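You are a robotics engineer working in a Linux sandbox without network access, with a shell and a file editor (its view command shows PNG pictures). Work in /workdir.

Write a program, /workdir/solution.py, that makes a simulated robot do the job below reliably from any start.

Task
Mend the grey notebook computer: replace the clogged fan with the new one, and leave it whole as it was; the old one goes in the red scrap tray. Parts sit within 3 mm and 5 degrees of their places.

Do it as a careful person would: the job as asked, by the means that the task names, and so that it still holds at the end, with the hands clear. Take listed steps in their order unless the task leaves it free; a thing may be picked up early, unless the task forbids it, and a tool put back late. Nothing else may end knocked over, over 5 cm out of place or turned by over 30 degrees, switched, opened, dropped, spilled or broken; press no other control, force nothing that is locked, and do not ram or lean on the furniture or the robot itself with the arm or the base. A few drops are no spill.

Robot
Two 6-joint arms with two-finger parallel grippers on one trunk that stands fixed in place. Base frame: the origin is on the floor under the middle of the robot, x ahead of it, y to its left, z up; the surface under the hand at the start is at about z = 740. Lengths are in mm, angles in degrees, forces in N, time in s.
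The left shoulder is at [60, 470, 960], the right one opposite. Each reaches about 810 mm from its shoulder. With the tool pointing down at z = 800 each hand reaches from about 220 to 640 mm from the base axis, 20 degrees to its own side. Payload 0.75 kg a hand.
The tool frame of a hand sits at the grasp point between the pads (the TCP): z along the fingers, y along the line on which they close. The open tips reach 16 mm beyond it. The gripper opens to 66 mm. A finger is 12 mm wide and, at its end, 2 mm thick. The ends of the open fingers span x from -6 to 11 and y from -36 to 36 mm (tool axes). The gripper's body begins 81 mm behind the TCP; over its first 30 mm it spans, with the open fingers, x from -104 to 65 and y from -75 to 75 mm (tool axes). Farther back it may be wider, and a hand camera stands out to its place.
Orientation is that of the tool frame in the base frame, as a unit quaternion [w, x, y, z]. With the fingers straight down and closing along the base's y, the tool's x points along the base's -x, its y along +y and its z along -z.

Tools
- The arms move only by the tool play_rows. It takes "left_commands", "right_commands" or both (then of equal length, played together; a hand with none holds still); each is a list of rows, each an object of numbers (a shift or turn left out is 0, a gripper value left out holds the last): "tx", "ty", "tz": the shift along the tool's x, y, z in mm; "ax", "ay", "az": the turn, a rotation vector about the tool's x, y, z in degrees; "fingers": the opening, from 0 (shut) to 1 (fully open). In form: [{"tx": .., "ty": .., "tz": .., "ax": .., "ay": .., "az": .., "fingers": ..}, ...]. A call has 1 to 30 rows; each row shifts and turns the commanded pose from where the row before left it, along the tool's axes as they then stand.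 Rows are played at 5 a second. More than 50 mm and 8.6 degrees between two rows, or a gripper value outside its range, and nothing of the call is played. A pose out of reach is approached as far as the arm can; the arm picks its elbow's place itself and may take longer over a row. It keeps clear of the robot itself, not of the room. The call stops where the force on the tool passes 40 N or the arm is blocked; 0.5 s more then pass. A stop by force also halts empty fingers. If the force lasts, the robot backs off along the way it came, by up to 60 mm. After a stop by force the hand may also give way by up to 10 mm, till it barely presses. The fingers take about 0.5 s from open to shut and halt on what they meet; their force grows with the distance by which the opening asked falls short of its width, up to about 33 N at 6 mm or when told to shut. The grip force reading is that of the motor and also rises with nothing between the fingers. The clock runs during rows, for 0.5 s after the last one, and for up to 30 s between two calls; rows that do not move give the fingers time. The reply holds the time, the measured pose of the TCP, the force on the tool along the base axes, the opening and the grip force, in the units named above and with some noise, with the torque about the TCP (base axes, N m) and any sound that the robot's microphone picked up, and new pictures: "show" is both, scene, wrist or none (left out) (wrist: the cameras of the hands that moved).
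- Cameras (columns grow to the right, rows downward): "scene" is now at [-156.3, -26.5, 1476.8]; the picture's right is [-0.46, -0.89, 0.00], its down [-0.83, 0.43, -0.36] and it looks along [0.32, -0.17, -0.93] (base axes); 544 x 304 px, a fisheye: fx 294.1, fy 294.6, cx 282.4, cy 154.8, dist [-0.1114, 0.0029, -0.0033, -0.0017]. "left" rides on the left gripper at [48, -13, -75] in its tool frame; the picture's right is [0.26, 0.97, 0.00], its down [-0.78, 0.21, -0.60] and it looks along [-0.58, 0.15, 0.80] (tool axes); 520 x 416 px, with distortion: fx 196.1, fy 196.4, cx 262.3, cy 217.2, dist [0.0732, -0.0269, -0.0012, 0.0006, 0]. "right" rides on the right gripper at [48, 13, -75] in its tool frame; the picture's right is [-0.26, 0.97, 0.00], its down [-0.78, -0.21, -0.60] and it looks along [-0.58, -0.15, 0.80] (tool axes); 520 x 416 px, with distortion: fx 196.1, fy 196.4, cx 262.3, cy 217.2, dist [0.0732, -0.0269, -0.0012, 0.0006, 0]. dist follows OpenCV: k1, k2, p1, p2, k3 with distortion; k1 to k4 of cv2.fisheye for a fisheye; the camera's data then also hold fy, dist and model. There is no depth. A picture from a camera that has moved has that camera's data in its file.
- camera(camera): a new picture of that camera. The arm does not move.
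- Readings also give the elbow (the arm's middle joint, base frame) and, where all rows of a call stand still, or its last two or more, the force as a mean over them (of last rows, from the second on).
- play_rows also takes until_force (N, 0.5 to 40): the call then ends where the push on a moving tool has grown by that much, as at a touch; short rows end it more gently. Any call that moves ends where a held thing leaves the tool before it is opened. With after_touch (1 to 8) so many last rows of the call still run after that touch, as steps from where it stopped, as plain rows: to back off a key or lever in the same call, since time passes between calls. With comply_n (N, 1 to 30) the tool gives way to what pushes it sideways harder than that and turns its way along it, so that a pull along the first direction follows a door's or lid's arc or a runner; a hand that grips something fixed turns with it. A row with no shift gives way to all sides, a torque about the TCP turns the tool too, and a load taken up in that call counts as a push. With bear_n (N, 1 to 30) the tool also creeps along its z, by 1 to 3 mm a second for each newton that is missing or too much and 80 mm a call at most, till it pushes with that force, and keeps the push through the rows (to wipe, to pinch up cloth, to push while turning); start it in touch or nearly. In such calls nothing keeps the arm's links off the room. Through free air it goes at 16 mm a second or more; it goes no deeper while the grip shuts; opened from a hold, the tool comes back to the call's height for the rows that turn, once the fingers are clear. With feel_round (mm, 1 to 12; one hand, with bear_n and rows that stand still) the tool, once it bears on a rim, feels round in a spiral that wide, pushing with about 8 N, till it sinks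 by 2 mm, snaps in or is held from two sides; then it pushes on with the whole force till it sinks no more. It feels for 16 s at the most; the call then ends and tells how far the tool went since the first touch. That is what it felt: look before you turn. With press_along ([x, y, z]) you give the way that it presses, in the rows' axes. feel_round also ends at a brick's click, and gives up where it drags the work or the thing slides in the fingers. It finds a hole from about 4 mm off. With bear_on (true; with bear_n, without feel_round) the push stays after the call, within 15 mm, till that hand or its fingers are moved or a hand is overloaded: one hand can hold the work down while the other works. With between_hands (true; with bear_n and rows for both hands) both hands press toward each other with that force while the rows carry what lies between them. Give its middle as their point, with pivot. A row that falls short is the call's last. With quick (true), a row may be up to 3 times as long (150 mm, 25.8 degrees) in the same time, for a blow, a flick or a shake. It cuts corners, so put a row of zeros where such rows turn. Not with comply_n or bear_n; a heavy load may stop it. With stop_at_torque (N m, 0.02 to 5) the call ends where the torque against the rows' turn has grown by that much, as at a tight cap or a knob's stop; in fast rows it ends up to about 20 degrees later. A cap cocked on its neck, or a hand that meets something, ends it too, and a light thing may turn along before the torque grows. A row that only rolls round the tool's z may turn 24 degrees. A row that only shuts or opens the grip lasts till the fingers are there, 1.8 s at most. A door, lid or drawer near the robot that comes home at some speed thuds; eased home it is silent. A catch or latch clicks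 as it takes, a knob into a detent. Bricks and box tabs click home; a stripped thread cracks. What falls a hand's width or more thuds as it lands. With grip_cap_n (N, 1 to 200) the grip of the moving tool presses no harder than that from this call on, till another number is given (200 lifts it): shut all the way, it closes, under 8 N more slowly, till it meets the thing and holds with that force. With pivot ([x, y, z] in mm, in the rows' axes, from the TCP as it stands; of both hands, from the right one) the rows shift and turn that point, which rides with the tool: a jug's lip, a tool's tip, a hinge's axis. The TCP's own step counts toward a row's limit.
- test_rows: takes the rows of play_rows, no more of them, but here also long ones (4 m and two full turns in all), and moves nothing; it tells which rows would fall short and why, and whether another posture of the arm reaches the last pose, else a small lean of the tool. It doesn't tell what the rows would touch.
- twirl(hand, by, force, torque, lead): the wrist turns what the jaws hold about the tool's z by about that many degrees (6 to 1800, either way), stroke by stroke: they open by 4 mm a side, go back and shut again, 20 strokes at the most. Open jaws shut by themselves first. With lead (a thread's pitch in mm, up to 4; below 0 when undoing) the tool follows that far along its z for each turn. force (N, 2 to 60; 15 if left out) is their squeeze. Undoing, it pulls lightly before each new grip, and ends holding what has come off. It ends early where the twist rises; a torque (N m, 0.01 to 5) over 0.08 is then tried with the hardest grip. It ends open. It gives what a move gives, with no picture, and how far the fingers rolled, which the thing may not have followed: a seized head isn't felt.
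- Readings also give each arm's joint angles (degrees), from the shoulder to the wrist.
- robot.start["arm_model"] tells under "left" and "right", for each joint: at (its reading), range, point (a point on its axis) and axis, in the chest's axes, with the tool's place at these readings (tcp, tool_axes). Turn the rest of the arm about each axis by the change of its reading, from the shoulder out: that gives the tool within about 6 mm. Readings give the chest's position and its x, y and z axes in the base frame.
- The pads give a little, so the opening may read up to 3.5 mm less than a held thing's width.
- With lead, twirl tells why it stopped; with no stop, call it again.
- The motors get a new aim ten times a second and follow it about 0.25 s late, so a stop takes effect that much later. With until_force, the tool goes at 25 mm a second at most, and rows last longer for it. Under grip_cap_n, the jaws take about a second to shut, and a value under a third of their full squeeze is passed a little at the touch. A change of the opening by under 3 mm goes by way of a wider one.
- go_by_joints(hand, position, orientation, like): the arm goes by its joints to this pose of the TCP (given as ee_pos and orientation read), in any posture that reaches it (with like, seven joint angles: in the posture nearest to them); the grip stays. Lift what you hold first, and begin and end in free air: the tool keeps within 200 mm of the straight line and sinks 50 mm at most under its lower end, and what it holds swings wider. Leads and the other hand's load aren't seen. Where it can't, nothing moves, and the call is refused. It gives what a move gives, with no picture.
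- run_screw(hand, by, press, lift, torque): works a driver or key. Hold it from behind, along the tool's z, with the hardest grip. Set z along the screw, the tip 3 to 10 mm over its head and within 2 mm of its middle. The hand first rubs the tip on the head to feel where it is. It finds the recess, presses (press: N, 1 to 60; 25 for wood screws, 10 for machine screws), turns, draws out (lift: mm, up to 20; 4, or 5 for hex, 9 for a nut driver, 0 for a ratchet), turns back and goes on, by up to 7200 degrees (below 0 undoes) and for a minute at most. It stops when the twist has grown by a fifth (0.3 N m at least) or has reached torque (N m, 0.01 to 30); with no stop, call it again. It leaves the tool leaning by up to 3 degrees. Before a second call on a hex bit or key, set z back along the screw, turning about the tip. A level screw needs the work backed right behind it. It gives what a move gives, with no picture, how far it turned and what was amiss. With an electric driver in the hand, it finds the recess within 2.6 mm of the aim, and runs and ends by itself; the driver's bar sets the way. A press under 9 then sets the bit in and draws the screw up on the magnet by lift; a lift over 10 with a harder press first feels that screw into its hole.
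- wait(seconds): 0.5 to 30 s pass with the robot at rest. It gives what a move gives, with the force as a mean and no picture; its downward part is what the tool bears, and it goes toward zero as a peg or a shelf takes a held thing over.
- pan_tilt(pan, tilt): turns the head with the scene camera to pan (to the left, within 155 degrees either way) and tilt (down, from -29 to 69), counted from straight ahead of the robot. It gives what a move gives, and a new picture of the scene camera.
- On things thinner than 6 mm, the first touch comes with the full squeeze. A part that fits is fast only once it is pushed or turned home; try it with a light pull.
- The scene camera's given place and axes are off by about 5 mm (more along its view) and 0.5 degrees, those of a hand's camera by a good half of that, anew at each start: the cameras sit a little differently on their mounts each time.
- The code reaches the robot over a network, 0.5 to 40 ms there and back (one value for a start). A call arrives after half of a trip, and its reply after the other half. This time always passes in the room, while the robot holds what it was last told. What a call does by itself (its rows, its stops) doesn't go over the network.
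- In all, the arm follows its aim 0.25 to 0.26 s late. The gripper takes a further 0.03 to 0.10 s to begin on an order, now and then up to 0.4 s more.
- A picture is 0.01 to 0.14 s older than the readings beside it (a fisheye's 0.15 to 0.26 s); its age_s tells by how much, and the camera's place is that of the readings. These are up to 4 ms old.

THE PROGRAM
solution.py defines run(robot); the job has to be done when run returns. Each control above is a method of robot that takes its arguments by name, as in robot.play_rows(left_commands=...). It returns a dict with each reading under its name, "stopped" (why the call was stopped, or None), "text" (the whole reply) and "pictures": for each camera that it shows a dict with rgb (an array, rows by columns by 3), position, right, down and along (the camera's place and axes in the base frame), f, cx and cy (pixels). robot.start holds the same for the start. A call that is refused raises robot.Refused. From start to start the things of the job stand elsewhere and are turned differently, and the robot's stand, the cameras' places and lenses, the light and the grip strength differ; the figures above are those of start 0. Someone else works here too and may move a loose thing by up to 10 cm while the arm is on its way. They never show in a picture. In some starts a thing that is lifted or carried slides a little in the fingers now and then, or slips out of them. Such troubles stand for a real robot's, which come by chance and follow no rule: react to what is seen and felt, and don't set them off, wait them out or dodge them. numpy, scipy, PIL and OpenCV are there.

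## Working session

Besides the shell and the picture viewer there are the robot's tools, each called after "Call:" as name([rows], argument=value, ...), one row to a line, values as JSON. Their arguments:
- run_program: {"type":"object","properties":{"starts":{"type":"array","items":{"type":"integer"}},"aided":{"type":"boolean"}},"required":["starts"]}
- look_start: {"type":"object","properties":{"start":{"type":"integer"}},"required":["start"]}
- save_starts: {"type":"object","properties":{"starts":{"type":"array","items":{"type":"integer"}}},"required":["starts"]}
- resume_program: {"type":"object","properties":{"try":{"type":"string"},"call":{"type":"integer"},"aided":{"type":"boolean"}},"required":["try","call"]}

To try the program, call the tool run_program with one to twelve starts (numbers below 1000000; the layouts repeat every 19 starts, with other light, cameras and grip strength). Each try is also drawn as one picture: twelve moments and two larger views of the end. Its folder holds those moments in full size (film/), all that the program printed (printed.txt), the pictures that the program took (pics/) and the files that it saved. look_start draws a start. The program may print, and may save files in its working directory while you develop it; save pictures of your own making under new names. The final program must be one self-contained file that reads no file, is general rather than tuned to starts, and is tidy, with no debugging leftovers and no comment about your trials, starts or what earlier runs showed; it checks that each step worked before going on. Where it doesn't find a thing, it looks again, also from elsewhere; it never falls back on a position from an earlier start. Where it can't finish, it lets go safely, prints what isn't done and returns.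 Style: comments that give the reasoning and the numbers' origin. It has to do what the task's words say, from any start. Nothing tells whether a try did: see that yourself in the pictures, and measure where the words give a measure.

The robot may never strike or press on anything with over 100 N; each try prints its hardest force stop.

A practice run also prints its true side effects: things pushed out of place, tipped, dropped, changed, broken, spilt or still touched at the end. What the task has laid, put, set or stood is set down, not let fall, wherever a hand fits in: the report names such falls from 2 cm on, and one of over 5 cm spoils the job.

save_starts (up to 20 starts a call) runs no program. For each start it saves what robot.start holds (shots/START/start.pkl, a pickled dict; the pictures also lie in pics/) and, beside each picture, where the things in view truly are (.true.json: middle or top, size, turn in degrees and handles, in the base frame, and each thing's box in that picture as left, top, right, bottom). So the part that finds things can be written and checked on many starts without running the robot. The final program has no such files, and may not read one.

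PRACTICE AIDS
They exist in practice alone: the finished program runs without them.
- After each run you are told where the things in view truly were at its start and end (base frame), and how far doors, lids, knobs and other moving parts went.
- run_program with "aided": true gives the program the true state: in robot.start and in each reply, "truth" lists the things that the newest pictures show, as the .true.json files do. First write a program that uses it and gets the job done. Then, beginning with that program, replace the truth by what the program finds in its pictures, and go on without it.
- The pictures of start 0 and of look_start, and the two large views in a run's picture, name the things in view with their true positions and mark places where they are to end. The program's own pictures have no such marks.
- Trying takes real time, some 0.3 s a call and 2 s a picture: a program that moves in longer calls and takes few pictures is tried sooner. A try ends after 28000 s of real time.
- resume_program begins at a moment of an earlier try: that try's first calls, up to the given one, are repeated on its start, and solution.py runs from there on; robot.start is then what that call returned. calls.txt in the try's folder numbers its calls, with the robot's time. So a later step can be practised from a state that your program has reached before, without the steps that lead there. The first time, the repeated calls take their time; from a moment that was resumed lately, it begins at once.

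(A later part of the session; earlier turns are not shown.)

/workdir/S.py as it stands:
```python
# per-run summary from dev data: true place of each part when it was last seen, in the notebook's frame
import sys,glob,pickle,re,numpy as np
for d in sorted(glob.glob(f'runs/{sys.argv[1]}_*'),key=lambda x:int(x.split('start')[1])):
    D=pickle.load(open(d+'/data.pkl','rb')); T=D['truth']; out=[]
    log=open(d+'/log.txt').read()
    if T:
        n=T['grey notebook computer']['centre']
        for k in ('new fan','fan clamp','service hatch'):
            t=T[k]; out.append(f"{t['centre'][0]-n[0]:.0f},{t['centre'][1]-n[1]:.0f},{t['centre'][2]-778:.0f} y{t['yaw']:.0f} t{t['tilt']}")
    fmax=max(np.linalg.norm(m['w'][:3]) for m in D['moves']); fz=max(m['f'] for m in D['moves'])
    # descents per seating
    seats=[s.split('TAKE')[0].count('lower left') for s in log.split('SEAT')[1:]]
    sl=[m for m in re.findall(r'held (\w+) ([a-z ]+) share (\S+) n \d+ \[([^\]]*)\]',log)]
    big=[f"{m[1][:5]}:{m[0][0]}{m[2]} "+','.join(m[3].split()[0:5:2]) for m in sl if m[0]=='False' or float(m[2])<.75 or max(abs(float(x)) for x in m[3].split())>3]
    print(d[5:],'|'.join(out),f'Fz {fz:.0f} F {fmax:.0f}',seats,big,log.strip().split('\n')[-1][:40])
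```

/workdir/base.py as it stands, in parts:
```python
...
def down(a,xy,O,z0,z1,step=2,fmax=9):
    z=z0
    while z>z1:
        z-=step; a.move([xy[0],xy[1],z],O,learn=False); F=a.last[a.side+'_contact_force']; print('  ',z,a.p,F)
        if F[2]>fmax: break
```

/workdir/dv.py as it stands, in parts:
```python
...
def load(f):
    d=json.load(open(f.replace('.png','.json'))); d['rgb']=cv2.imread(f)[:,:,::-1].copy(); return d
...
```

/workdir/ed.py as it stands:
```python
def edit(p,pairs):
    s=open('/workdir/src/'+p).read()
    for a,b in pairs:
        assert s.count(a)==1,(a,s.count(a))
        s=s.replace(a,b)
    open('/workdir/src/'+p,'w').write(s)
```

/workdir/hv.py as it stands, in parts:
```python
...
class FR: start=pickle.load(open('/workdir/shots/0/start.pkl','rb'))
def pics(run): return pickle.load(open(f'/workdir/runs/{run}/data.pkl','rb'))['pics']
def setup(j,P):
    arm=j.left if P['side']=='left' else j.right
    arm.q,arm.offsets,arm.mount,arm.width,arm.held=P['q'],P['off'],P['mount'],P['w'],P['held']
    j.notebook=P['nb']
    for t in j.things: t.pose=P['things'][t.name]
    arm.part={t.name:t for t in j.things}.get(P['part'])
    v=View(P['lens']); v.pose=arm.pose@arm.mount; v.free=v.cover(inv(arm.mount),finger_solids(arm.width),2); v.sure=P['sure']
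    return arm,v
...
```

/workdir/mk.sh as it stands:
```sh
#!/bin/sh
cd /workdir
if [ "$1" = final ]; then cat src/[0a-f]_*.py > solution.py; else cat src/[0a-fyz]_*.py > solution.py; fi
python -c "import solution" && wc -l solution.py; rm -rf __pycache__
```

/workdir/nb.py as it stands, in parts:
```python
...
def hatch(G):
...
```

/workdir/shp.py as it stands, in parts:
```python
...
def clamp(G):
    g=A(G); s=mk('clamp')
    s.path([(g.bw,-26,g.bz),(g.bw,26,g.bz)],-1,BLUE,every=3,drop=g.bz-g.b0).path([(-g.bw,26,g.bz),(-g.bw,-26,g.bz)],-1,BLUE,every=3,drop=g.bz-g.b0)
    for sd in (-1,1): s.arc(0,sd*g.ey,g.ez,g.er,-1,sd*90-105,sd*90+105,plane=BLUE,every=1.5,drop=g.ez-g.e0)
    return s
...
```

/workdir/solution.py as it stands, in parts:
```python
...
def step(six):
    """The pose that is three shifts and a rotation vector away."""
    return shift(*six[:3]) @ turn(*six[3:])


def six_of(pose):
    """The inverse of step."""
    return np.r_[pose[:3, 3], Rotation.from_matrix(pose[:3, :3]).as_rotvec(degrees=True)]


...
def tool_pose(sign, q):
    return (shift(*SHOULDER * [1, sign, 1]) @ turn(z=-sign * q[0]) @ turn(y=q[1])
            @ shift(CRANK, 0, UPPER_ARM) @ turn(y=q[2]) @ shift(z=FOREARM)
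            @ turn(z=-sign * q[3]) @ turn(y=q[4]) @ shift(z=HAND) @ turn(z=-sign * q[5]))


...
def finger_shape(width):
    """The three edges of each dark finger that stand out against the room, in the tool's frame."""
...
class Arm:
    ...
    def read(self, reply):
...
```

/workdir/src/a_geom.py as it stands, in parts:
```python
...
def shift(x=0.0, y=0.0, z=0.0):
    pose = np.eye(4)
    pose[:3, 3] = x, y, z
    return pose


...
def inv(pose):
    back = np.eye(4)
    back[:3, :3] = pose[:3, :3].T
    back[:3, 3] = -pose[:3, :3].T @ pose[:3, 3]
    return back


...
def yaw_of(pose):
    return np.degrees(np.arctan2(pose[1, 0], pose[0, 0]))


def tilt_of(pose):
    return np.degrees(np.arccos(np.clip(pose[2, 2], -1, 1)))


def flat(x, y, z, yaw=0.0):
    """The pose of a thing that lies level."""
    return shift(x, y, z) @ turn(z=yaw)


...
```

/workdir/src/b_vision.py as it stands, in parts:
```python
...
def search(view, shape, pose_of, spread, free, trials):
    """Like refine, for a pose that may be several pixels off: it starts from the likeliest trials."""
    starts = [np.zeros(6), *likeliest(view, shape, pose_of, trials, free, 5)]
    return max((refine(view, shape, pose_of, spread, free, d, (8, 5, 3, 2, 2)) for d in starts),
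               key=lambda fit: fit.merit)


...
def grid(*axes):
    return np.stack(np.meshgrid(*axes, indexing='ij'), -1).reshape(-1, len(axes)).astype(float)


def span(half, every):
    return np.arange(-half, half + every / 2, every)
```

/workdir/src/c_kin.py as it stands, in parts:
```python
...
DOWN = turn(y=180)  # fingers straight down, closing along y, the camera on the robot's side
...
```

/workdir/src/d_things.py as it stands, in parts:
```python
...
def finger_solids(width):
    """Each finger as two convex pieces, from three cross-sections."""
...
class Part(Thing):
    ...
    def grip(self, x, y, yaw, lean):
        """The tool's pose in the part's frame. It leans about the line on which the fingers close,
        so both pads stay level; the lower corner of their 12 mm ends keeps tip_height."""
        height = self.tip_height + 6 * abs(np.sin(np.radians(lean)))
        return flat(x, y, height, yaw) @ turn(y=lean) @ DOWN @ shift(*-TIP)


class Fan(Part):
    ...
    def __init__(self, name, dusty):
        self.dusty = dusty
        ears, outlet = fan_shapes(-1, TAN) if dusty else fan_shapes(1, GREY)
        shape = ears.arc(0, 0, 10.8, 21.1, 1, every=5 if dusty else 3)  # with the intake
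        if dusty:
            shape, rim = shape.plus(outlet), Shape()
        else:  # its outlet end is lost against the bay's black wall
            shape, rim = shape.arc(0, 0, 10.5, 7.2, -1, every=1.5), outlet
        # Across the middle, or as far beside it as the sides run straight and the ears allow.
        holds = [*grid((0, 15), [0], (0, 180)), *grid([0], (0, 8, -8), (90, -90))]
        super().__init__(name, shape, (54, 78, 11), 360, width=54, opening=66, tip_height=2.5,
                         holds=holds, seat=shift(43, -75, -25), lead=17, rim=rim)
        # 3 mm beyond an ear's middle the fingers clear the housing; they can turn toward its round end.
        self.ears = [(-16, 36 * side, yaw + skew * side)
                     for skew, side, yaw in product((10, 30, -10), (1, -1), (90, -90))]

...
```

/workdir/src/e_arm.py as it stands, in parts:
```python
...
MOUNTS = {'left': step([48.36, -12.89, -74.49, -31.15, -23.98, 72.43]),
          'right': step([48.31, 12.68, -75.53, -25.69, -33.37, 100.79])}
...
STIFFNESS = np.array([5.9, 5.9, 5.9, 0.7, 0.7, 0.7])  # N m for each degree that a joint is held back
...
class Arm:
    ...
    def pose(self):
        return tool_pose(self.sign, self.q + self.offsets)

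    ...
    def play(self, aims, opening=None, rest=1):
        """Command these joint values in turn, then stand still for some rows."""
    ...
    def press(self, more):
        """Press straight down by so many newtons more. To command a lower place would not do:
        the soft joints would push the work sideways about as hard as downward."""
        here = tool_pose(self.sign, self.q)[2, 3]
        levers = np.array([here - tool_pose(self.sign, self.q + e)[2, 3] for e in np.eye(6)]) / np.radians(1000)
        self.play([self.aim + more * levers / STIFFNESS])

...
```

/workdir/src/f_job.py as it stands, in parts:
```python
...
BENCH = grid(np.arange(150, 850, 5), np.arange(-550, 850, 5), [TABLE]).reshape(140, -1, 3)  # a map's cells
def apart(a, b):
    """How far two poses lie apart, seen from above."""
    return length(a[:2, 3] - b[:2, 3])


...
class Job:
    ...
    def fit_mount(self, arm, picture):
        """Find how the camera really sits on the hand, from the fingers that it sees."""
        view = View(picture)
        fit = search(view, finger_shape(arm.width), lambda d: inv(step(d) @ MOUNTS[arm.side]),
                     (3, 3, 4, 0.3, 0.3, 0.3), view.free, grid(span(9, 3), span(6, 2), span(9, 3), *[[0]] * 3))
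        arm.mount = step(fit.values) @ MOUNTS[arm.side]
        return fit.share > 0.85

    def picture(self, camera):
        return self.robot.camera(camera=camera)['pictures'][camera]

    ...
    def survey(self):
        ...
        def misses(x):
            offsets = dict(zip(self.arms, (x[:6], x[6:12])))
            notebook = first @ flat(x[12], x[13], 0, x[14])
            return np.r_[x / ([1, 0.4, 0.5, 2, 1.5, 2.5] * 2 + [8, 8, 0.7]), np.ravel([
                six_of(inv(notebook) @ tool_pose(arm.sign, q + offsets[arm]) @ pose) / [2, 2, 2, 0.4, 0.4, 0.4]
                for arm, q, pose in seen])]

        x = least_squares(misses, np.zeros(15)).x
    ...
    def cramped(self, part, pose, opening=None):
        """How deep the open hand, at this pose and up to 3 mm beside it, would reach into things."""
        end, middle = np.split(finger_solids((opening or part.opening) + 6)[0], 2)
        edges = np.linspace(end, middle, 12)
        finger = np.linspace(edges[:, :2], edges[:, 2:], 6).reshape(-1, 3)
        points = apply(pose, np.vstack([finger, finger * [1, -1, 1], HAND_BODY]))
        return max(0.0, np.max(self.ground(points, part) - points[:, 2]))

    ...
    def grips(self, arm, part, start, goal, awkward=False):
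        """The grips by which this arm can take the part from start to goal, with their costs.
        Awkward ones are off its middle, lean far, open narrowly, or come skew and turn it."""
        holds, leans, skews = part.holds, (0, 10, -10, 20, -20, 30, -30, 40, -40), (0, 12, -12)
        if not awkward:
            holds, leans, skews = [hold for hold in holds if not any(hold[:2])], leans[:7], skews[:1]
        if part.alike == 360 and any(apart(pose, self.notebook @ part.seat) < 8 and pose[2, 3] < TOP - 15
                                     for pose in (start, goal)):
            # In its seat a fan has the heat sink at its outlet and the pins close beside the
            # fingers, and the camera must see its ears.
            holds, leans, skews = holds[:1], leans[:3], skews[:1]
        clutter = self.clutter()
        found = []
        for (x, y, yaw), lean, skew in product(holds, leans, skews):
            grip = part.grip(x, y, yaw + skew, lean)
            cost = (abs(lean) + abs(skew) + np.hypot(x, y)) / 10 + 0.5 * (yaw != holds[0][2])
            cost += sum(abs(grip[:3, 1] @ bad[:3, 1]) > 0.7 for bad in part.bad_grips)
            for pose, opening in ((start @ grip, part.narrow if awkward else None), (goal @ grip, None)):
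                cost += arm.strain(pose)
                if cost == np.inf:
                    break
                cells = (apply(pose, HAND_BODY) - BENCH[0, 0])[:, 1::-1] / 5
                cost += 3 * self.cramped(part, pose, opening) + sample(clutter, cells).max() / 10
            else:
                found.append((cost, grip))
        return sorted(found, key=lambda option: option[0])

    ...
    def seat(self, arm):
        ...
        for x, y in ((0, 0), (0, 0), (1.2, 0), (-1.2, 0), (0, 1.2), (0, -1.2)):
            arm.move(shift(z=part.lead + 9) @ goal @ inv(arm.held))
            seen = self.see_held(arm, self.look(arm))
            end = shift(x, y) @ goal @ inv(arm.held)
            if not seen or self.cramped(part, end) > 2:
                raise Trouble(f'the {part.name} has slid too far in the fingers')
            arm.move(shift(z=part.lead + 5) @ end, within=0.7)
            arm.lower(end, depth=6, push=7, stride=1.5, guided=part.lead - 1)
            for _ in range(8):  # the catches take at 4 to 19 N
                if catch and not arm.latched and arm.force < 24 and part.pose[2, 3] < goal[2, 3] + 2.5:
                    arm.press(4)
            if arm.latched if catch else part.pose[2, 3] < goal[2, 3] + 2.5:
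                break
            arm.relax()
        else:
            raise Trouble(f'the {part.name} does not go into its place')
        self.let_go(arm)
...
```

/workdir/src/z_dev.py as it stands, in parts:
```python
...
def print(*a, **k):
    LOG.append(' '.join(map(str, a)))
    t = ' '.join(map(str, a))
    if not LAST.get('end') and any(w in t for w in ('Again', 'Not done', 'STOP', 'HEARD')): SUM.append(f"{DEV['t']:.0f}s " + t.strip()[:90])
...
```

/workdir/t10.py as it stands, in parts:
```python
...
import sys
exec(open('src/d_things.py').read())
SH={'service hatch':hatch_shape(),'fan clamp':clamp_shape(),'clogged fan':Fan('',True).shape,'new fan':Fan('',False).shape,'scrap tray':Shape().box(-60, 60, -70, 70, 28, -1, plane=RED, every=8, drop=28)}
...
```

```bash
cd /workdir && python S.py 027 | cut -c1-400; grep -v '^ *[0-9]* *[0-9]*s  look\|press\|relax' runs/027_start8/log.txt | cut -c1-260 | sed -n '14,110p'
```

```text
027_start8 43,-75,-20 y-90 t0|27,-75,-9 y-90 t0|35,-75,4 y-90 t0 Fz 14 F 21 [1, 1, 1, 1] [] Done.
  47   569s   held True fan clamp share 0.93 n 30 [-0.2 -0.1 -0.5  0.1 -1.3  0.3] [est-true [-0.7 -0.8  1.9] yaw -0.4 tilt 1.0/1 true(nb) [ 28. -74.   4.]]
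   HEARD 65 snap
  65   587s   lower left None end [-0.3 -0.8  2.6] rot [-0.5 -0.4  0.3] | (0.1 0.1 11.5 1) (0.5 -0.4 10.8 0) (-0.3 -0.6 8.9 2) (-0.4 -1.1 8.1 2) (-0.6 -0.2 5.4 2) (-0.4 -0.4 5.0 2) (-0.1 -0.9 4.8 -3) (0.0 -1.0 5.0 -3) (0.1 -1.1 5.3 -2) (-0.3 -0.6 3.5 0) (-0.3 
  66   588s   fingers left 32 -> 32.1
  68   590s   see fan clamp True share 1.00 n 62 [est-true [ 0.2 -0.6 -0.5] yaw -0.1 tilt 1.0/0 true(nb) [ 27. -75.  -9.]]
  68   590s   see new fan False share 0.47 n 70 [est-true [7.4 3.7 0.8] yaw 0.7 tilt 1.5/0 true(nb) [ 36. -79. -20.]]
Again: the new fan has left its pins
  71   598s   see fan clamp True share 1.00 n 62 [est-true [0.5 0.2 0. ] yaw 0.6 tilt 0.4/0 true(nb) [ 27. -75.  -9.]]
  73   598s TAKE left fan clamp at [367.9  -1.8 764.    0.1   0.4   0.3] grip yaw -90 lean 0
  75   603s   see fan clamp True share 1.00 n 62 [est-true [ 0.4 -0.6 -1. ] yaw -0.1 tilt 0.9/0 true(nb) [ 27. -75.  -9.]]
  77   605s   see fan clamp True share 1.00 n 62 [est-true [ 0.3 -0.7 -1.3] yaw -0.3 tilt 2.3/0 true(nb) [ 27. -75.  -9.]]
  82   610s   lower left None end [-0.3  0.3 -1.6] rot [0.3 0.1 0. ] | (0.3 1.0 11.4 2) (-0.0 0.1 7.4 1) (0.1 -0.3 2.8 2) (0.1 0.2 1.5 1) (-0.3 0.3 -1.6 4)
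  83   612s   fingers left 0 -> 8.9
   HEARD 84 pop
  84   613s LAY left fan clamp [395. 320. 740.   0.   0.  90.]
  87   619s   held True fan clamp share 1.00 n 32 [ 0.1 -0.  -1.   0.  -0.3  0.2] [est-true [-0.5  0.1 -0.6] yaw 0.2 tilt 1.3/1 true(nb) [ 51. 247.  31.]]
  94   627s   lower left None end [0.2 0.8 1.4] rot [ 0.2  0.  -0. ] | (-2.5 1.1 11.7 2) (1.9 -0.4 9.9 0) (-0.3 -1.1 8.7 2) (-0.5 0.1 6.6 2) (-0.1 -0.0 3.1 3) (-0.1 0.7 2.2 2) (0.2 0.8 1.4 8)
  96   629s   fingers left 32 -> 32.0
  98   631s   see fan clamp True share 1.00 n 62 [est-true [-0.9  0.2 -0.5] yaw 0.2 tilt 1.2/0 true(nb) [ 54. 248. -33.]]
 101   636s   see new fan True share 0.96 n 114 [est-true [-0.3 -0.3  1.1] yaw 0.6 tilt 1.8/0 true(nb) [ 36. -78. -20.]]
 115   642s TAKE right new fan at [376.   -5.3 753.6   0.1   1.8  -0.7] grip yaw -12 lean 0
 118   687s   see new fan True share 0.96 n 114 [est-true [-0.4 -0.3  1.1] yaw 0.5 tilt 2.2/0 true(nb) [ 36. -78. -20.]]
 120   689s   see new fan True share 0.93 n 114 [est-true [-0.4 -0.5  1. ] yaw 0.4 tilt 2.4/0 true(nb) [ 36. -78. -20.]]
 124   693s   lower right None end [-1.   0.3  0.1] rot [-0.2 -0.   0.2] | (0.7 0.3 11.7 5) (-1.1 0.3 8.0 2) (-1.1 0.2 3.6 2) (-1.0 0.3 0.1 2)
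 125   699s   fingers right 0 -> 57.6
 126   700s   fingers right 66 -> 65.8
Again: the grip on the new fan failed
 131   710s   see fan clamp True share 1.00 n 62 [est-true [ 0.2  1.7 -1.1] yaw 0.0 tilt 0.4/0 true(nb) [ 54. 248. -33.]]
 134   715s   see new fan True share 0.96 n 114 [est-true [-0.1 -0.2  1.1] yaw -0.1 tilt 1.3/0 true(nb) [ 32. -79. -20.]]
 140   722s TAKE right new fan at [372.2  -6.2 753.6   0.1   1.3  -7.4] grip yaw 0 lean 10
 143   738s   see new fan True share 0.94 n 114 [est-true [-0.2 -0.3  1. ] yaw 0.0 tilt 2.7/0 true(nb) [ 32. -79. -20.]]
 145   739s   see new fan True share 0.93 n 114 [est-true [-0.3 -0.6  0.7] yaw -0.2 tilt 3.0/0 true(nb) [ 32. -79. -20.]]
 149   744s   lower right None end [1.4 1.6 0.5] rot [ 0.2 -0.5 -0.3] | (-0.9 0.8 10.5 -3) (-1.6 -0.8 6.2 2) (-0.2 0.3 3.2 2) (1.4 1.6 0.5 1)
 150   750s   fingers right 0 -> 57.0
 151   751s   fingers right 66 -> 65.9
Again: the grip on the new fan failed
 156   761s   see fan clamp True share 1.00 n 62 [est-true [-1.1  1.1 -1. ] yaw 0.2 tilt 0.6/0 true(nb) [ 54. 248. -33.]]
 159   766s   see new fan True share 0.96 n 114 [est-true [-0.4 -0.2  1.2] yaw 0.4 tilt 1.2/0 true(nb) [ 32. -79. -20.]]
 165   772s TAKE right new fan at [371.9  -6.2 753.7  -0.1   1.2  -7.9] grip yaw 0 lean 10
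 168   788s   see new fan True share 0.95 n 114 [est-true [-0.5 -0.3  1. ] yaw 0.5 tilt 2.5/0 true(nb) [ 32. -79. -20.]]
 170   790s   see new fan True share 0.89 n 114 [est-true [-0.5 -0.5  0.7] yaw 0.3 tilt 2.4/0 true(nb) [ 32. -79. -20.]]
 176   796s   lower right None end [ 0.8  0.3 -0.5] rot [-0.   0.  -0.1] | (-0.1 0.0 14.0 0) (1.0 1.3 12.0 2) (-0.6 -0.1 6.6 2) (-0.8 -0.1 4.3 1) (0.8 0.3 -0.5 1)
 177   803s   fingers right 0 -> 57.1
 178   804s   fingers right 66 -> 66.0
Again: the grip on the new fan failed
 183   814s   see fan clamp True share 1.00 n 62 [est-true [ 0.1  1.3 -1.3] yaw 0.0 tilt 0.6/0 true(nb) [ 54. 248. -33.]]
 187   821s   see new fan True share 0.97 n 114 [est-true [-0.5 -0.2  1.1] yaw 0.4 tilt 1.3/0 true(nb) [ 32. -79. -20.]]
 193   827s TAKE right new fan at [371.8  -6.2 753.6   0.2   1.3  -7.9] grip yaw 0 lean 10
 196   844s   see new fan True share 0.96 n 114 [est-true [-0.6 -0.2  1.1] yaw 0.4 tilt 2.6/0 true(nb) [ 32. -79. -20.]]
 198   845s   see new fan True share 0.94 n 114 [est-true [-0.7 -0.4  0.8] yaw 0.4 tilt 3.1/0 true(nb) [ 32. -79. -20.]]
 208   857s   lower right None end [-0.4 -0.9 -3.3] rot [-0.1 -0.  -0.3] | (-0.9 -0.6 10.4 -3) (-1.7 0.1 7.4 1) (0.6 1.8 3.8 2) (0.2 -1.4 0.7 -3) (-0.9 0.7 0.7 1) (1.4 1.3 2.1 -2) (-0.4 -0.9 -3.3 -3)
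 209   863s   fingers right 0 -> 57.1
 210   864s   fingers right 66 -> 65.9
Again: the grip on the new fan failed
 215   873s   see fan clamp True share 1.00 n 62 [est-true [-1.7  0.8 -0.9] yaw 0.2 tilt 0.3/0 true(nb) [ 54. 248. -33.]]
 218   878s   see new fan True share 0.96 n 114 [est-true [-0.4 -0.2  1.2] yaw 0.5 tilt 1.4/0 true(nb) [ 32. -79. -20.]]
 224   885s TAKE right new fan at [371.9  -6.2 753.7  -0.1   1.4  -7.8] grip yaw 0 lean 10
 227   900s   see new fan True share 0.95 n 114 [est-true [-0.5 -0.3  1. ] yaw 0.6 tilt 2.8/0 true(nb) [ 32. -79. -20.]]
 229   901s   see new fan True share 0.93 n 114 [est-true [-0.5 -0.5  0.7] yaw 0.3 tilt 2.0/0 true(nb) [ 32. -79. -20.]]
 235   908s   lower right None end [ 0.6 -0.5 -0.4] rot [ 0.1 -0.1 -0.1] | (-0.6 -0.3 11.5 -2) (-0.3 1.7 9.3 2) (-1.5 -0.4 5.1 2) (1.0 0.2 2.4 2) (0.6 -0.5 -0.4 2)
 236   914s   fingers right 0 -> 57.1
 237   915s   fingers right 66 -> 66.1
Again: the grip on the new fan failed
 242   925s   see fan clamp True share 1.00 n 62 [est-true [-2.   1.1 -0.7] yaw 0.3 tilt 0.5/0 true(nb) [ 54. 248. -33.]]
 245   930s   see new fan True share 0.95 n 114 [est-true [-0.4 -0.2  1. ] yaw 0.5 tilt 1.4/0 true(nb) [ 32. -79. -20.]]
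 259   936s TAKE right new fan at [371.9  -6.2 753.5   0.1   1.4  -7.7] grip yaw 90 lean 0
 262   986s   see new fan True share 0.95 n 114 [est-true [-0.5 -0.2  0.8] yaw 0.5 tilt 1.3/0 true(nb) [ 32. -79. -20.]]
 264   987s   see new fan True share 0.92 n 114 [est-true [-0.5 -0.1  0.6] yaw 0.7 tilt 1.3/0 true(nb) [ 32. -79. -20.]]
 269   993s   lower right None end [ 0.7 -1.3  0.7] rot [ 0.1  0.3 -0.1] | (-0.7 0.9 11.6 -3) (-0.4 0.8 8.7 2) (-1.7 -0.6 5.0 1) (0.5 0.8 1.3 1) (0.7 -1.3 0.7 1)
 270   994s   fingers right 0 -> 52.9
 271   997s LAY right new fan [280.5  -1.6 778.    0.    0.   -0.3]
 274   999s   held True new fan share 0.95 n 107 [-1.8  0.1  0.  -0.3  0.1 -0.3] [est-true [-0.1  0.5  0.3] yaw 0.4 tilt 0.4/0 true(nb) [-59. -73.  25.]]
 284  1010s   lower right None end [0.6 0.4 0.2] rot [ 0.3 -0.  -0. ] | (0.2 0.8 13.9 -2) (0.2 0.8 13.7 -2) (-0.6 -0.8 11.1 -2) (-0.5 0.0 9.7 2) (-1.3 -1.5 6.7 1) (0.2 1.5 5.0 0) (0.6 0.7 3.4 -2) (0.6 0.0 1.3 2) (0.3 -0.2 0.6 2) (0.6 0.4 0.2 14)
 286  1012s   fingers right 66 -> 66.1
 289  1015s   see new fan True share 0.96 n 114 [est-true [-0.3  0.   1.3] yaw 0.3 tilt 0.8/0 true(nb) [-59. -75.   5.]]
 293  1021s TAKE left new fan at [281.1  -1.6 778.8  -0.5   0.6   0. ] grip yaw 0 lean 0
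 295  1026s   see new fan True share 0.96 n 114 [est-true [-0.6  0.2  1.1] yaw 0.1 tilt 1.3/0 true(nb) [-59. -75.   5.]]
 297  1028s   see new fan True share 0.96 n 114 [est-true [-0.5  0.3  1.2] yaw -0.0 tilt 1.3/0 true(nb) [-59. -75.   5.]]
 302  1038s   lower left None end [-0.4 -1.  -0. ] rot [0.2 0.  0. ] | (0.2 0.5 12.6 -2) (0.8 0.0 8.9 2) (-0.0 0.4 4.8 0) (-0.4 -1.0 -0.0 1)
 303  1040s   fingers left 0 -> 52.9
 304  1042s SEAT new fan
 306  1044s   held True new fan share 0.89 n 114 [-0.8  0.   0.   0.6  0.7 -0.2] [est-true [0.1 0.2 0.1] yaw 0.4 tilt 1.0/0 true(nb) [ 42. -73.  23.]]
 308  1046s   held True new fan share 0.92 n 114 [ 0.1  0.  -0.1 -0.2  0.3 -0. ] [est-true [0.2 0.1 0. ] yaw -0.1 tilt 0.3/1 true(nb) [ 43. -76.   9.]]
 325  1062s   lower left None end [0.5 0.  0.2] rot [ 0.1  0.2 -0.1] | (0.3 -0.4 19.3 1) (0.2 -0.4 17.6 2) (0.0 -0.3 17.4 2) (-0.1 0.4 14.4 2) (0.1 0.6 12.0 1) (-0.1 0.6 9.7 2) (-0.1 0.6 9.3 1) (-0.1 0.8 8.0 3) (-0.2 0.6 6.2 2) (-0.1 0.7 4.3 2) (-0.0 0.7 2.1 3
 327  1064s   fingers left 66 -> 65.9
 329  1066s   see new fan True share 0.96 n 114 [est-true [-0.2  0.3  0.8] yaw -0.4 tilt 1.8/0 true(nb) [ 43. -75. -20.]]
 331  1066s TAKE left fan clamp at [393.9 322.  739.3  -0.   -0.6  90. ] grip yaw -90 lean 0
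 335  1073s   see fan clamp True share 1.00 n 62 [est-true [-1.   0.8 -1. ] yaw 0.1 tilt 1.1/0 true(nb) [ 54. 248. -33.]]
 337  1074s   see fan clamp True share 1.00 n 62 [est-true [-1.   0.9 -0.5] yaw -0.2 tilt 1.5/0 true(nb) [ 54. 248. -33.]]
 343  1080s   lower left None end [ 1.3 -1.   0.4] rot [-0.3 -0.2 -0.3] | (0.1 -0.3 11.4 2) (1.4 0.4 8.6 2) (1.1 -0.1 5.3 1) (-1.5 0.6 1.0 1) (1.3 -1.0 0.4 3)
 344  1082s   fingers left 0 -> 9.1
 345  1083s SEAT fan clamp
 348  1090s   held True fan clamp share 0.91 n 34 [ 1.9 -0.4 -1.5  0.2 -1.   0.2] [est-true [-0.9 -1.1  1.4] yaw -0.0 tilt 0.6/1 true(nb) [ 28. -71.  19.]]
 350  1091s   held True fan clamp share 0.94 n 34 [ 0.1 -0.  -0.1  0.1  0.3 -0. ] [est-true [-0.3 -1.   0.7] yaw 0.0 tilt 0.2/1 true(nb) [ 28. -76.   7.]]
   HEARD 362 snap
 362  1103s   lower left None end [-0.  -0.6  2.1] rot [-0.3 -0.3 -0.1] | (-0.3 0.0 10.4 -3) (-0.2 1.2 8.9 1) (0.1 0.1 7.4 2) (-0.3 -0.3 5.6 2) (0.2 -0.6 4.2 -2) (0.2 -0.6 4.2 -2) (0.2 -0.8 3.9 -1) (0.3 -0.9 4.1 -1) (0.2 -0.9 4.1 -1) (0.2 -1.0 4.1 1) (0.1 -0.8
 363  1104s   fingers left 32 -> 32.0
```

```bash
cd /workdir && python - <<'E'
from ed import edit
edit('f_job.py',[
('''        """How deep the open hand, at this pose and up to 3 mm beside it, would reach into things."""
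        end, middle = np.split(finger_solids((opening or part.opening) + 6)[0], 2)
        edges = np.linspace(end, middle, 12)
        finger = np.linspace(edges[:, :2], edges[:, 2:], 6).reshape(-1, 3)
''','''        """How deep the hand, at this pose and up to 3 mm beside it, would reach into other things.
        A pin may stand between an open finger and the part, so the fingers' way in counts too."""
        end, middle = np.split(finger_solids(opening or part.opening)[0], 2)
        edges = np.linspace(end, middle, 12)
        finger = np.linspace(edges[:, :2], edges[:, 2:], 6).reshape(-1, 3)
        finger = np.vstack([finger + [0, outward, 0] for outward in (3, -1.5, -6)])
'''),
("cost += sum(abs(grip[:3, 1] @ bad[:3, 1]) > 0.7 for bad in part.bad_grips)","cost += 2 * sum(abs(grip[:3, 1] @ bad[:3, 1]) > 0.7 for bad in part.bad_grips)"),
])
E
cat > t24.py <<'E'
from hv import *
j=Job(FR); P=pics('018_start42')[-1]; setup(j,P); nb=j.notebook
j.mat=np.ones(BENCH.shape[:2],bool)
j.hatch.pose=flat(350,420,740); j.clamp.pose=flat(350,300,740,90)
f=j.new_fan; f.pose=nb@f.seat
for lean in (0,10,-10):
    print(lean,[round(j.cramped(f,f.pose@shift(dx)@f.grip(0,0,0,lean)),1) for dx in range(-8,14)])
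c=j.clamp; c.pose=nb@c.seat
print([round(j.cramped(c,c.pose@shift(0,dy)@c.grip(0,0,90,0)),1) for dy in range(-30,31,3)])
f.pose=nb@flat(32,-79,-25,-7.5)
for cost,g in j.grips(j.right,f,f.pose,nb@shift(-60,-75,0),True)[:5]: print(round(cost,1),g[:3,3],round(yaw_of(g@inv(DOWN))),round(180-tilt_of(g)))
f.pose=nb@flat(36,-78.5,-25,-1)
for cost,g in j.grips(j.right,f,f.pose,nb@shift(-60,-75,0),True)[:5]: print(round(cost,1),g[:3,3],round(yaw_of(g@inv(DOWN))),round(180-tilt_of(g)))
E
python t24.py; grep -h 'held True new fan' runs/01[568]_*/log.txt runs/022_*/log.txt | sed 's/.*n [0-9]* \[//; s/\].*//' | awk '{printf "%s ", $1} END{print ""}' | fold -w 200
```

```text
0 [np.float64(14.5), np.float64(9.9), np.float64(5.2), np.float64(0.6), 0.0, 0.0, 0.0, 0.0, 0.0, 0.0, 0.0, 0.0, 0.0, 0.0, 0.0, 0.0, 0.0, 0.0, 0.0, 0.0, 0.0, 0.0]
10 [np.float64(12.4), np.float64(3.0), 0.0, 0.0, 0.0, 0.0, 0.0, 0.0, 0.0, 0.0, 0.0, 0.0, 0.0, 0.0, 0.0, 0.0, 0.0, 0.0, 0.0, 0.0, 0.0, 0.0]
-10 [np.float64(14.5), np.float64(10.1), np.float64(10.1), np.float64(5.7), np.float64(5.7), np.float64(1.3), np.float64(1.3), 0.0, 0.0, 0.0, 0.0, 0.0, 0.0, 0.0, 0.0, 0.0, 0.0, 0.0, 0.0, 0.0, 0.0, 0.0]
[0.0, 0.0, 0.0, 0.0, 0.0, 0.0, 0.0, 0.0, 0.0, 0.0, 0.0, 0.0, 0.0, 0.0, 0.0, 0.0, 0.0, 0.0, 0.0, 0.0, 0.0]
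32.9 [ 0.4 -9.7 21. ] 102 20
34.8 [-0.  -1.7 21. ] 90 20
34.9 [  2.4 -19.2  17.4] -78 30
35.1 [  1.9 -17.   18.2] -78 20
35.5 [  0.9 -12.4  21.4] 102 30
-1. -0.6 0.1 1. -0.1 0.2 1.1 0.2 0.1 -0.5 -0.4 0.1 0.8 -0. 0. -0.7 -0.5 0.1 -0.5 0.3 0.1 -0.3 0.2 0.1 -0.7 0.2 0.3 -0.2 0.1 0.6 -0.1 0.2 0.1 0.2 0.2 -0.7 0.2 0.1 -0.5 0.1 1.5 -0.5 0.2 -1.9 -0.3 0.1 0.
1 0. -0. -0.6 -0.3 0.2 0.8 0.4 0.2 -0.4 0.6 0. -1.9 0.6 0.1 -2.7 -1.1 0. -1.5 -0.8 0.2 -1.1 1. 0.1 -0.7 -0.6 0.1 0.3 1. 0.1 -0.3 -0.1 0.1 0.1 0.5 0. 0.4 -0.1 0.2 0.1 -0.7 -0.9 0. -1. -0. 0.1 -0.5 0.4 
0.1 -0.8 0.2 -1.2 0.5 0.3 -1.2 0.2 -0.7 -1.1 0.2 -1.2 0.7 0.3 -0.7 -0.4 0.2 -2.2 0. 0.1 -0.8 -0.8 0.1 1.1 0.1 0.6 0.2 -0.4 -0.1 0.1 0.5 -0.9 0.2 -1.8 -0.7 0.1 -1. 0. 
```

```bash
cd /workdir && python - <<'E'
from ed import edit
edit('f_job.py',[("apart(pose, self.notebook @ part.seat) < 8 and","apart(pose, self.notebook @ part.seat) < 4 and")])
E
cat > t24.py <<'E'
from hv import *
j=Job(FR); P=pics('027_start8')[-1]; setup(j,P); nb=j.notebook
j.mat=np.ones(BENCH.shape[:2],bool)
j.hatch.pose=flat(350,420,740); j.clamp.pose=flat(350,300,740,90)
f=j.new_fan
for x,y,yaw in ((32,-79,-7.5),(36,-78.5,-1),(35,-75,0),(43,-66,0),(30,-60,20),(40,-90,-15),(20,-75,0),(44,-82,8)):
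    f.pose=nb@flat(x,y,-25,yaw); print(x,y,yaw)
    for arm in j.arms:
        for cost,g in j.grips(arm,f,f.pose,nb@shift(-60,-75,0),True)[:2]: print('   ',arm.side,round(cost,1),g[:3,3],round(yaw_of(g@inv(DOWN))),round(180-tilt_of(g)), round(j.cramped(f,f.pose@g,f.narrow),1))
E
python t24.py
```

```text
32 -79 -7.5
    left 2.9 [16.2  0.  20. ] 0 10 0.0
    left 3.0 [19.   0.  18.5] 0 0 0.0
    right 2.1 [19.   0.  18.5] 0 0 0.0
    right 2.8 [11.   0.  18.5] 180 0 0.0
36 -78.5 -1
    left 2.9 [16.2  0.  20. ] 0 10 0.0
    left 3.0 [19.   0.  18.5] 0 0 0.0
    right 2.4 [19.   0.  18.5] 0 0 0.0
    right 2.9 [16.2  0.  20. ] 0 10 0.0
35 -75 0
    left 2.8 [19.   0.  18.5] 0 0 0.0
    left 2.9 [16.2  0.  20. ] 0 10 0.0
    right 2.6 [19.   0.  18.5] 0 0 0.0
    right 2.9 [16.2  0.  20. ] 0 10 0.0
43 -66 0
    left 0.6 [ 4.   0.  18.5] 0 0 0.0
    left 1.3 [-4.   0.  18.5] 180 0 0.0
    right 1.3 [ 4.   0.  18.5] 0 0 0.0
    right 1.4 [ 1.2  0.  20. ] 0 10 0.0
30 -60 20
    left 1.7 [ 3.9  0.8 18.5] 12 0 0.0
    left 2.2 [-6.7  0.  18.6] 180 10 0.0
    right 2.3 [ 3.9  0.8 18.5] 12 0 0.0
    right 2.3 [-6.7  0.  18.6] 180 10 0.0
40 -90 -15
    left 2.3 [-6.7  0.  18.6] 180 10 0.0
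    left 2.5 [ 1.1 -0.2 20. ] -12 10 0.0
    right 2.2 [-6.7  0.  18.6] 180 10 0.0
    right 2.4 [-3.9  0.8 18.5] 168 0 0.0
20 -75 0
    left 29.6 [-11.5   0.   17.4] 180 30 8.5
    left 34.3 [-9.2  0.  18.2] 180 20 10.4
    right 29.6 [-11.5   0.   17.4] 180 30 8.5
    right 34.4 [-9.2  0.  18.2] 180 20 10.4
44 -82 8
    left 2.6 [ 1.1 -0.2 20. ] -12 10 0.0
    left 2.6 [ 3.9 -0.8 18.5] -12 0 0.0
    right 1.7 [ 3.9 -0.8 18.5] -12 0 0.0
    right 2.2 [ 4.   0.  18.5] 0 0 0.6
```

```bash
cd /workdir && python - <<'E'
from ed import edit
edit('d_things.py',[("grid((0, 15), [0], (0, 180))","grid((0, 12, 20), [0], (0, 180))")])
E
python t24.py | awk 'NR%5==1||NR%5==2||NR%5==4'; ./mk.sh
```

```text
32 -79 -7.5
    left 2.6 [16.   0.  18.5] 0 0 0.0
    right 1.7 [16.   0.  18.5] 0 0 0.0
36 -78.5 -1
    left 2.6 [16.   0.  18.5] 0 0 0.0
    right 2.0 [16.   0.  18.5] 0 0 0.0
35 -75 0
    left 2.4 [16.   0.  18.5] 0 0 0.0
    right 2.1 [16.   0.  18.5] 0 0 0.0
43 -66 0
    left 0.6 [ 4.   0.  18.5] 0 0 0.0
    right 1.3 [ 4.   0.  18.5] 0 0 0.0
30 -60 20
    left 1.7 [ 3.9  0.8 18.5] 12 0 0.0
    right 2.3 [ 3.9  0.8 18.5] 12 0 0.0
40 -90 -15
    left 2.3 [-6.7  0.  18.6] 180 10 0.0
    right 2.2 [-6.7  0.  18.6] 180 10 0.0
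20 -75 0
    left 2.9 [24.   0.  18.5] 0 0 0.0
    right 2.7 [24.   0.  18.5] 0 0 0.0
44 -82 8
    left 2.6 [ 1.1 -0.2 20. ] -12 10 0.0
    right 1.7 [ 3.9 -0.8 18.5] -12 0 0.0
1504 solution.py
```

Call:
resume_program(try="022_start8", call=279, aided=true)

```text
start 8: the program ran to its end; ended at 909 s after 270 calls; force stops 0; side effects: none; picture: runs/028_start8/film.png
truly, at the start (base frame, mm): new fan middle [456.0, -211.0, 745.0], turned -45.0 degrees; service hatch middle [375.0, 0.0, 782.0], turned -90.0 degrees; red scrap tray top [410.0, -350.0, 744.0], turned -90.0 degrees; grey notebook computer middle [340.0, 75.0, 764.0], turned -90.0 degrees; red scrap tray middle [410.0, -350.0, 754.0], turned -90.0 degrees; leaflet middle [611.0, 110.0, 873.0], turned -86.0 degrees
truly, at the end (base frame, mm): service hatch middle [375.0, 0.0, 782.0], turned -90.0 degrees; clogged fan middle [412.0, -350.0, 749.0], turned -89.0 degrees; red scrap tray top [410.0, -350.0, 744.0], turned -90.0 degrees; red scrap tray middle [410.0, -350.0, 754.0], turned -90.0 degrees; blue test mainboard middle [430.0, -830.0, 765.0], turned -90.0 degrees; grey notebook computer middle [340.0, 75.0, 764.0], turned -90.0 degrees
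538s Again: the fan clamp is not where it was | 593s 65 snap | 597s Again: the new fan has left its pins | 623s 86 pop | 841s 224 snap | 886s 257 snap
```

```bash
cd /workdir && python S.py 028 | cut -c1-400; grep 'TAKE\|LAY\|SEAT\|tray\|clogged' runs/028_start8/log.txt | cut -c1-200
```

```text
028_start8 43,-75,-20 y-90 t0|27,-75,-9 y-90 t0|35,-75,4 y-90 t0 Fz 13 F 15 [2, 1, 1, 1] [] Done.
  17   502s TAKE left fan clamp at [348.9 280.  738.6   3.2  -3.4  81.5] grip yaw 78 lean 10
  30   551s TAKE left fan clamp at [411.8 324.9 738.5   0.9  -0.8  84.2] grip yaw -90 lean 0
  42   568s SEAT fan clamp
  74   606s TAKE left fan clamp at [367.6  -1.9 764.5  -0.1   1.5   0.4] grip yaw 90 lean 0
  86   623s LAY left fan clamp [390. 320. 740.   0.   0.  90.]
 121   671s TAKE right new fan at [376.   -5.2 753.8   0.1   1.5  -0.7] grip yaw 0 lean 0
 135   730s LAY right new fan [280.5  -1.6 778.    0.    0.   -0.3]
 157   763s TAKE left new fan at [280.2  -1.9 778.5  -0.1   1.9   0.1] grip yaw 0 lean 0
 168   782s SEAT new fan
 198   810s TAKE left fan clamp at [389.1 319.1 738.4  -1.6   4.4  89.5] grip yaw -90 lean 10
 211   825s SEAT fan clamp
 229   845s TAKE left service hatch at [349.8 420.1 741.4   1.2   0.1   0.1] grip yaw 90 lean 0
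 243   869s SEAT service hatch
 266   903s   see scrap tray True share 0.96 n 77 [est-true [-0.1 -0.8 -0.5] yaw 0.3 tilt 0.3/0 true(nb) [  70. -425.  -24.]]
 267   903s   see clogged fan True share 0.99 n 109 [est-true [-0.3 -0.2  3. ] yaw -0.4 tilt 0.7/0 true(nb) [  72. -425.  -29.]]
```

```bash
cd /workdir && rm -f src/y_*.py && cat > src/0_head.py <<'E'
"""Replace the clogged fan of the grey notebook computer.

The notebook lies upside down. As the leaflet behind it shows, the service hatch and then the blue
clamp pull straight up out of their catches, and the fan lifts off two pins. The clogged fan goes
into the red tray and the new one onto the pins; clamp and hatch are pressed home until they snap.

Pins and rim leave about 1 mm of play, far less than the arms' readings are off. So every thing is
found by fitting a model of its edges to a picture, and each picture of a hand's camera that shows
the notebook also corrects that arm's readings. Parts are carried low and felt down into place.

A grip is checked by the fingers' opening, a catch by its sound, and a part that has been put down
by a further picture. When a check fails, as after a slip or when someone has moved a thing, the
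hands are emptied, the thing is sought again and the step begins anew.
"""
E
python - <<'E'
from ed import edit
edit('f_job.py',[("# the catches take at 4 to 19 N","# a catch needs less than 20 N")])
E
./mk.sh final; awk 'length>110{print FILENAME": "FNR": "length}' solution.py; python -m pyflakes solution.py 2>&1 | head; python - <<'E'
import ast,re,collections
s=open('/workdir/solution.py').read(); t=ast.parse(s)
names=collections.Counter(re.findall(r'[A-Za-z_]\w*',re.sub(r'#.*','',s)))
defs=set()
for n in ast.walk(t):
    if isinstance(n,(ast.FunctionDef,ast.ClassDef)): defs.add(n.name)
    if isinstance(n,ast.Name) and isinstance(n.ctx,ast.Store): defs.add(n.id)
    if isinstance(n,ast.Attribute) and isinstance(n.ctx,ast.Store): defs.add(n.attr)
    if isinstance(n,ast.arg): defs.add(n.arg)
    if isinstance(n,ast.alias): defs.add((n.asname or n.name))
print([d for d in defs if names[d]<2])
# unused args/locals
for f in ast.walk(t):
    if isinstance(f,ast.FunctionDef):
        loads={n.id for n in ast.walk(f) if isinstance(n,ast.Name) and isinstance(n.ctx,ast.Load)}
        st={n.id for n in ast.walk(f) if isinstance(n,ast.Name) and isinstance(n.ctx,ast.Store)}|{a.arg for a in f.args.args}
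        u=st-loads-{'_','self'}
        if u: print(f.name,u)
E
grep -n -i 'trial\|earlier\|debug\|truth' solution.py; python - <<'E'
import glob,json
for f in sorted(glob.glob('/workdir/shots/*/pics/*scene.true.json')):
    d=json.load(open(f)); d=d if isinstance(d,list) else d.get('things',d)
    print([ (t['centre'],t['yaw']) for t in d if t.get('name','').startswith('grey note') and 'centre' in t],end=' ')
E
```

```text
1406 solution.py
solution.py: 732: 112
solution.py: 806: 111
solution.py: 912: 111
python3.13: No module named pyflakes
[]
scan {'score'}
looks_right {'pose', 'view'}
288:def search(view, shape, pose_of, spread, free, trials):
289:    """Like refine, for a pose that may be several pixels off: it starts from the likeliest trials."""
290:    starts = [np.zeros(6), *likeliest(view, shape, pose_of, trials, free, 5)]
295:def likeliest(view, shape, pose_of, trials, free, count):
296:    """Of many trial values, those few that lay the shape's light-dark edges best on the picture's."""
300:    at = view.pixels(np.array([apply(pose_of(d), points[usable]) for d in trials]))
301:    score = np.zeros(len(trials))
314:    return trials[picks]
830:                trials = dice.normal(size=(3000, 6)) * [0.6, 0.4, 0.5, 1, 0.8, 1] * spread * width
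831:                other = search(view, self.notebook_shape, pose_of, [spread] * 6, free, trials)
[([340.0, 175.0, 764.0], -90.0)] [([340.0, 125.0, 764.0], -90.0)] [([340.0, 225.0, 764.0], -90.0)] [([390.0, 225.0, 764.0], -90.0)] [([390.0, 125.0, 764.0], -90.0)] [([340.0, 175.0, 764.0], -90.0)] [([340.0, 175.0, 764.0], -90.0)] [([440.0, 125.0, 764.0], -90.0)] [([390.0, 225.0, 764.0], -90.0)] [([390.0, 175.0, 764.0], -90.0)] [([440.0, 175.0, 764.0], -90.0)] [([340.0, 275.0, 764.0], -90.0)] [([340.0, 225.0, 764.0], -90.0)] [([340.0, 175.0, 764.0], -90.0)] [([340.0, 175.0, 764.0], -90.0)] [([340.0, 75.0, 764.0], -90.0)] [([340.0, 175.0, 764.0], -90.0)] [([340.0, 75.0, 764.0], -90.0)] [([340.0, 225.0, 764.0], -90.0)] 
```

```bash
cd /workdir && sed -i 's/\btrials\b/guesses/g; s/Of many trial values/Of many guesses/' src/b_vision.py src/f_job.py && python - <<'E'
from ed import edit
edit('e_arm.py',[("""        levers = np.array([here - tool_pose(self.sign, self.q + e)[2, 3] for e in np.eye(6)]) / np.radians(1000)
        self.play([self.aim + more * levers / STIFFNESS])""","""        sinks = np.array([here - tool_pose(self.sign, self.q + e)[2, 3] for e in np.eye(6)])
        levers = sinks / np.radians(1) / 1000  # in metres
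        self.play([self.aim + more * levers / STIFFNESS])""")])
edit('f_job.py',[("""        fit = search(view, finger_shape(arm.width), lambda d: inv(step(d) @ MOUNTS[arm.side]),
                     (3, 3, 4, 0.3, 0.3, 0.3), view.free, grid(span(9, 3), span(6, 2), span(9, 3), *[[0]] * 3))
""","""        guesses = grid(span(9, 3), span(6, 2), span(9, 3), [0], [0], [0])
        fit = search(view, finger_shape(arm.width), lambda d: inv(step(d) @ MOUNTS[arm.side]),
                     (3, 3, 4, 0.3, 0.3, 0.3), view.free, guesses)
"""),
("""            return np.r_[x / ([1, 0.4, 0.5, 2, 1.5, 2.5] * 2 + [8, 8, 0.7]), np.ravel([
                six_of(inv(notebook) @ tool_pose(arm.sign, q + offsets[arm]) @ pose) / [2, 2, 2, 0.4, 0.4, 0.4]
                for arm, q, pose in seen])]
""","""            gaps = [six_of(inv(notebook) @ tool_pose(arm.sign, q + offsets[arm]) @ pose)
                    for arm, q, pose in seen]
            return np.r_[x / ([1, 0.4, 0.5, 2, 1.5, 2.5] * 2 + [8, 8, 0.7]),
                         np.ravel(np.divide(gaps, [2, 2, 2, 0.4, 0.4, 0.4]))]
"""),
])
E
./mk.sh final; awk 'length>110{print FILENAME": "FNR": "length}' solution.py; ./mk.sh
```

```text
1409 solution.py
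1496 solution.py
```

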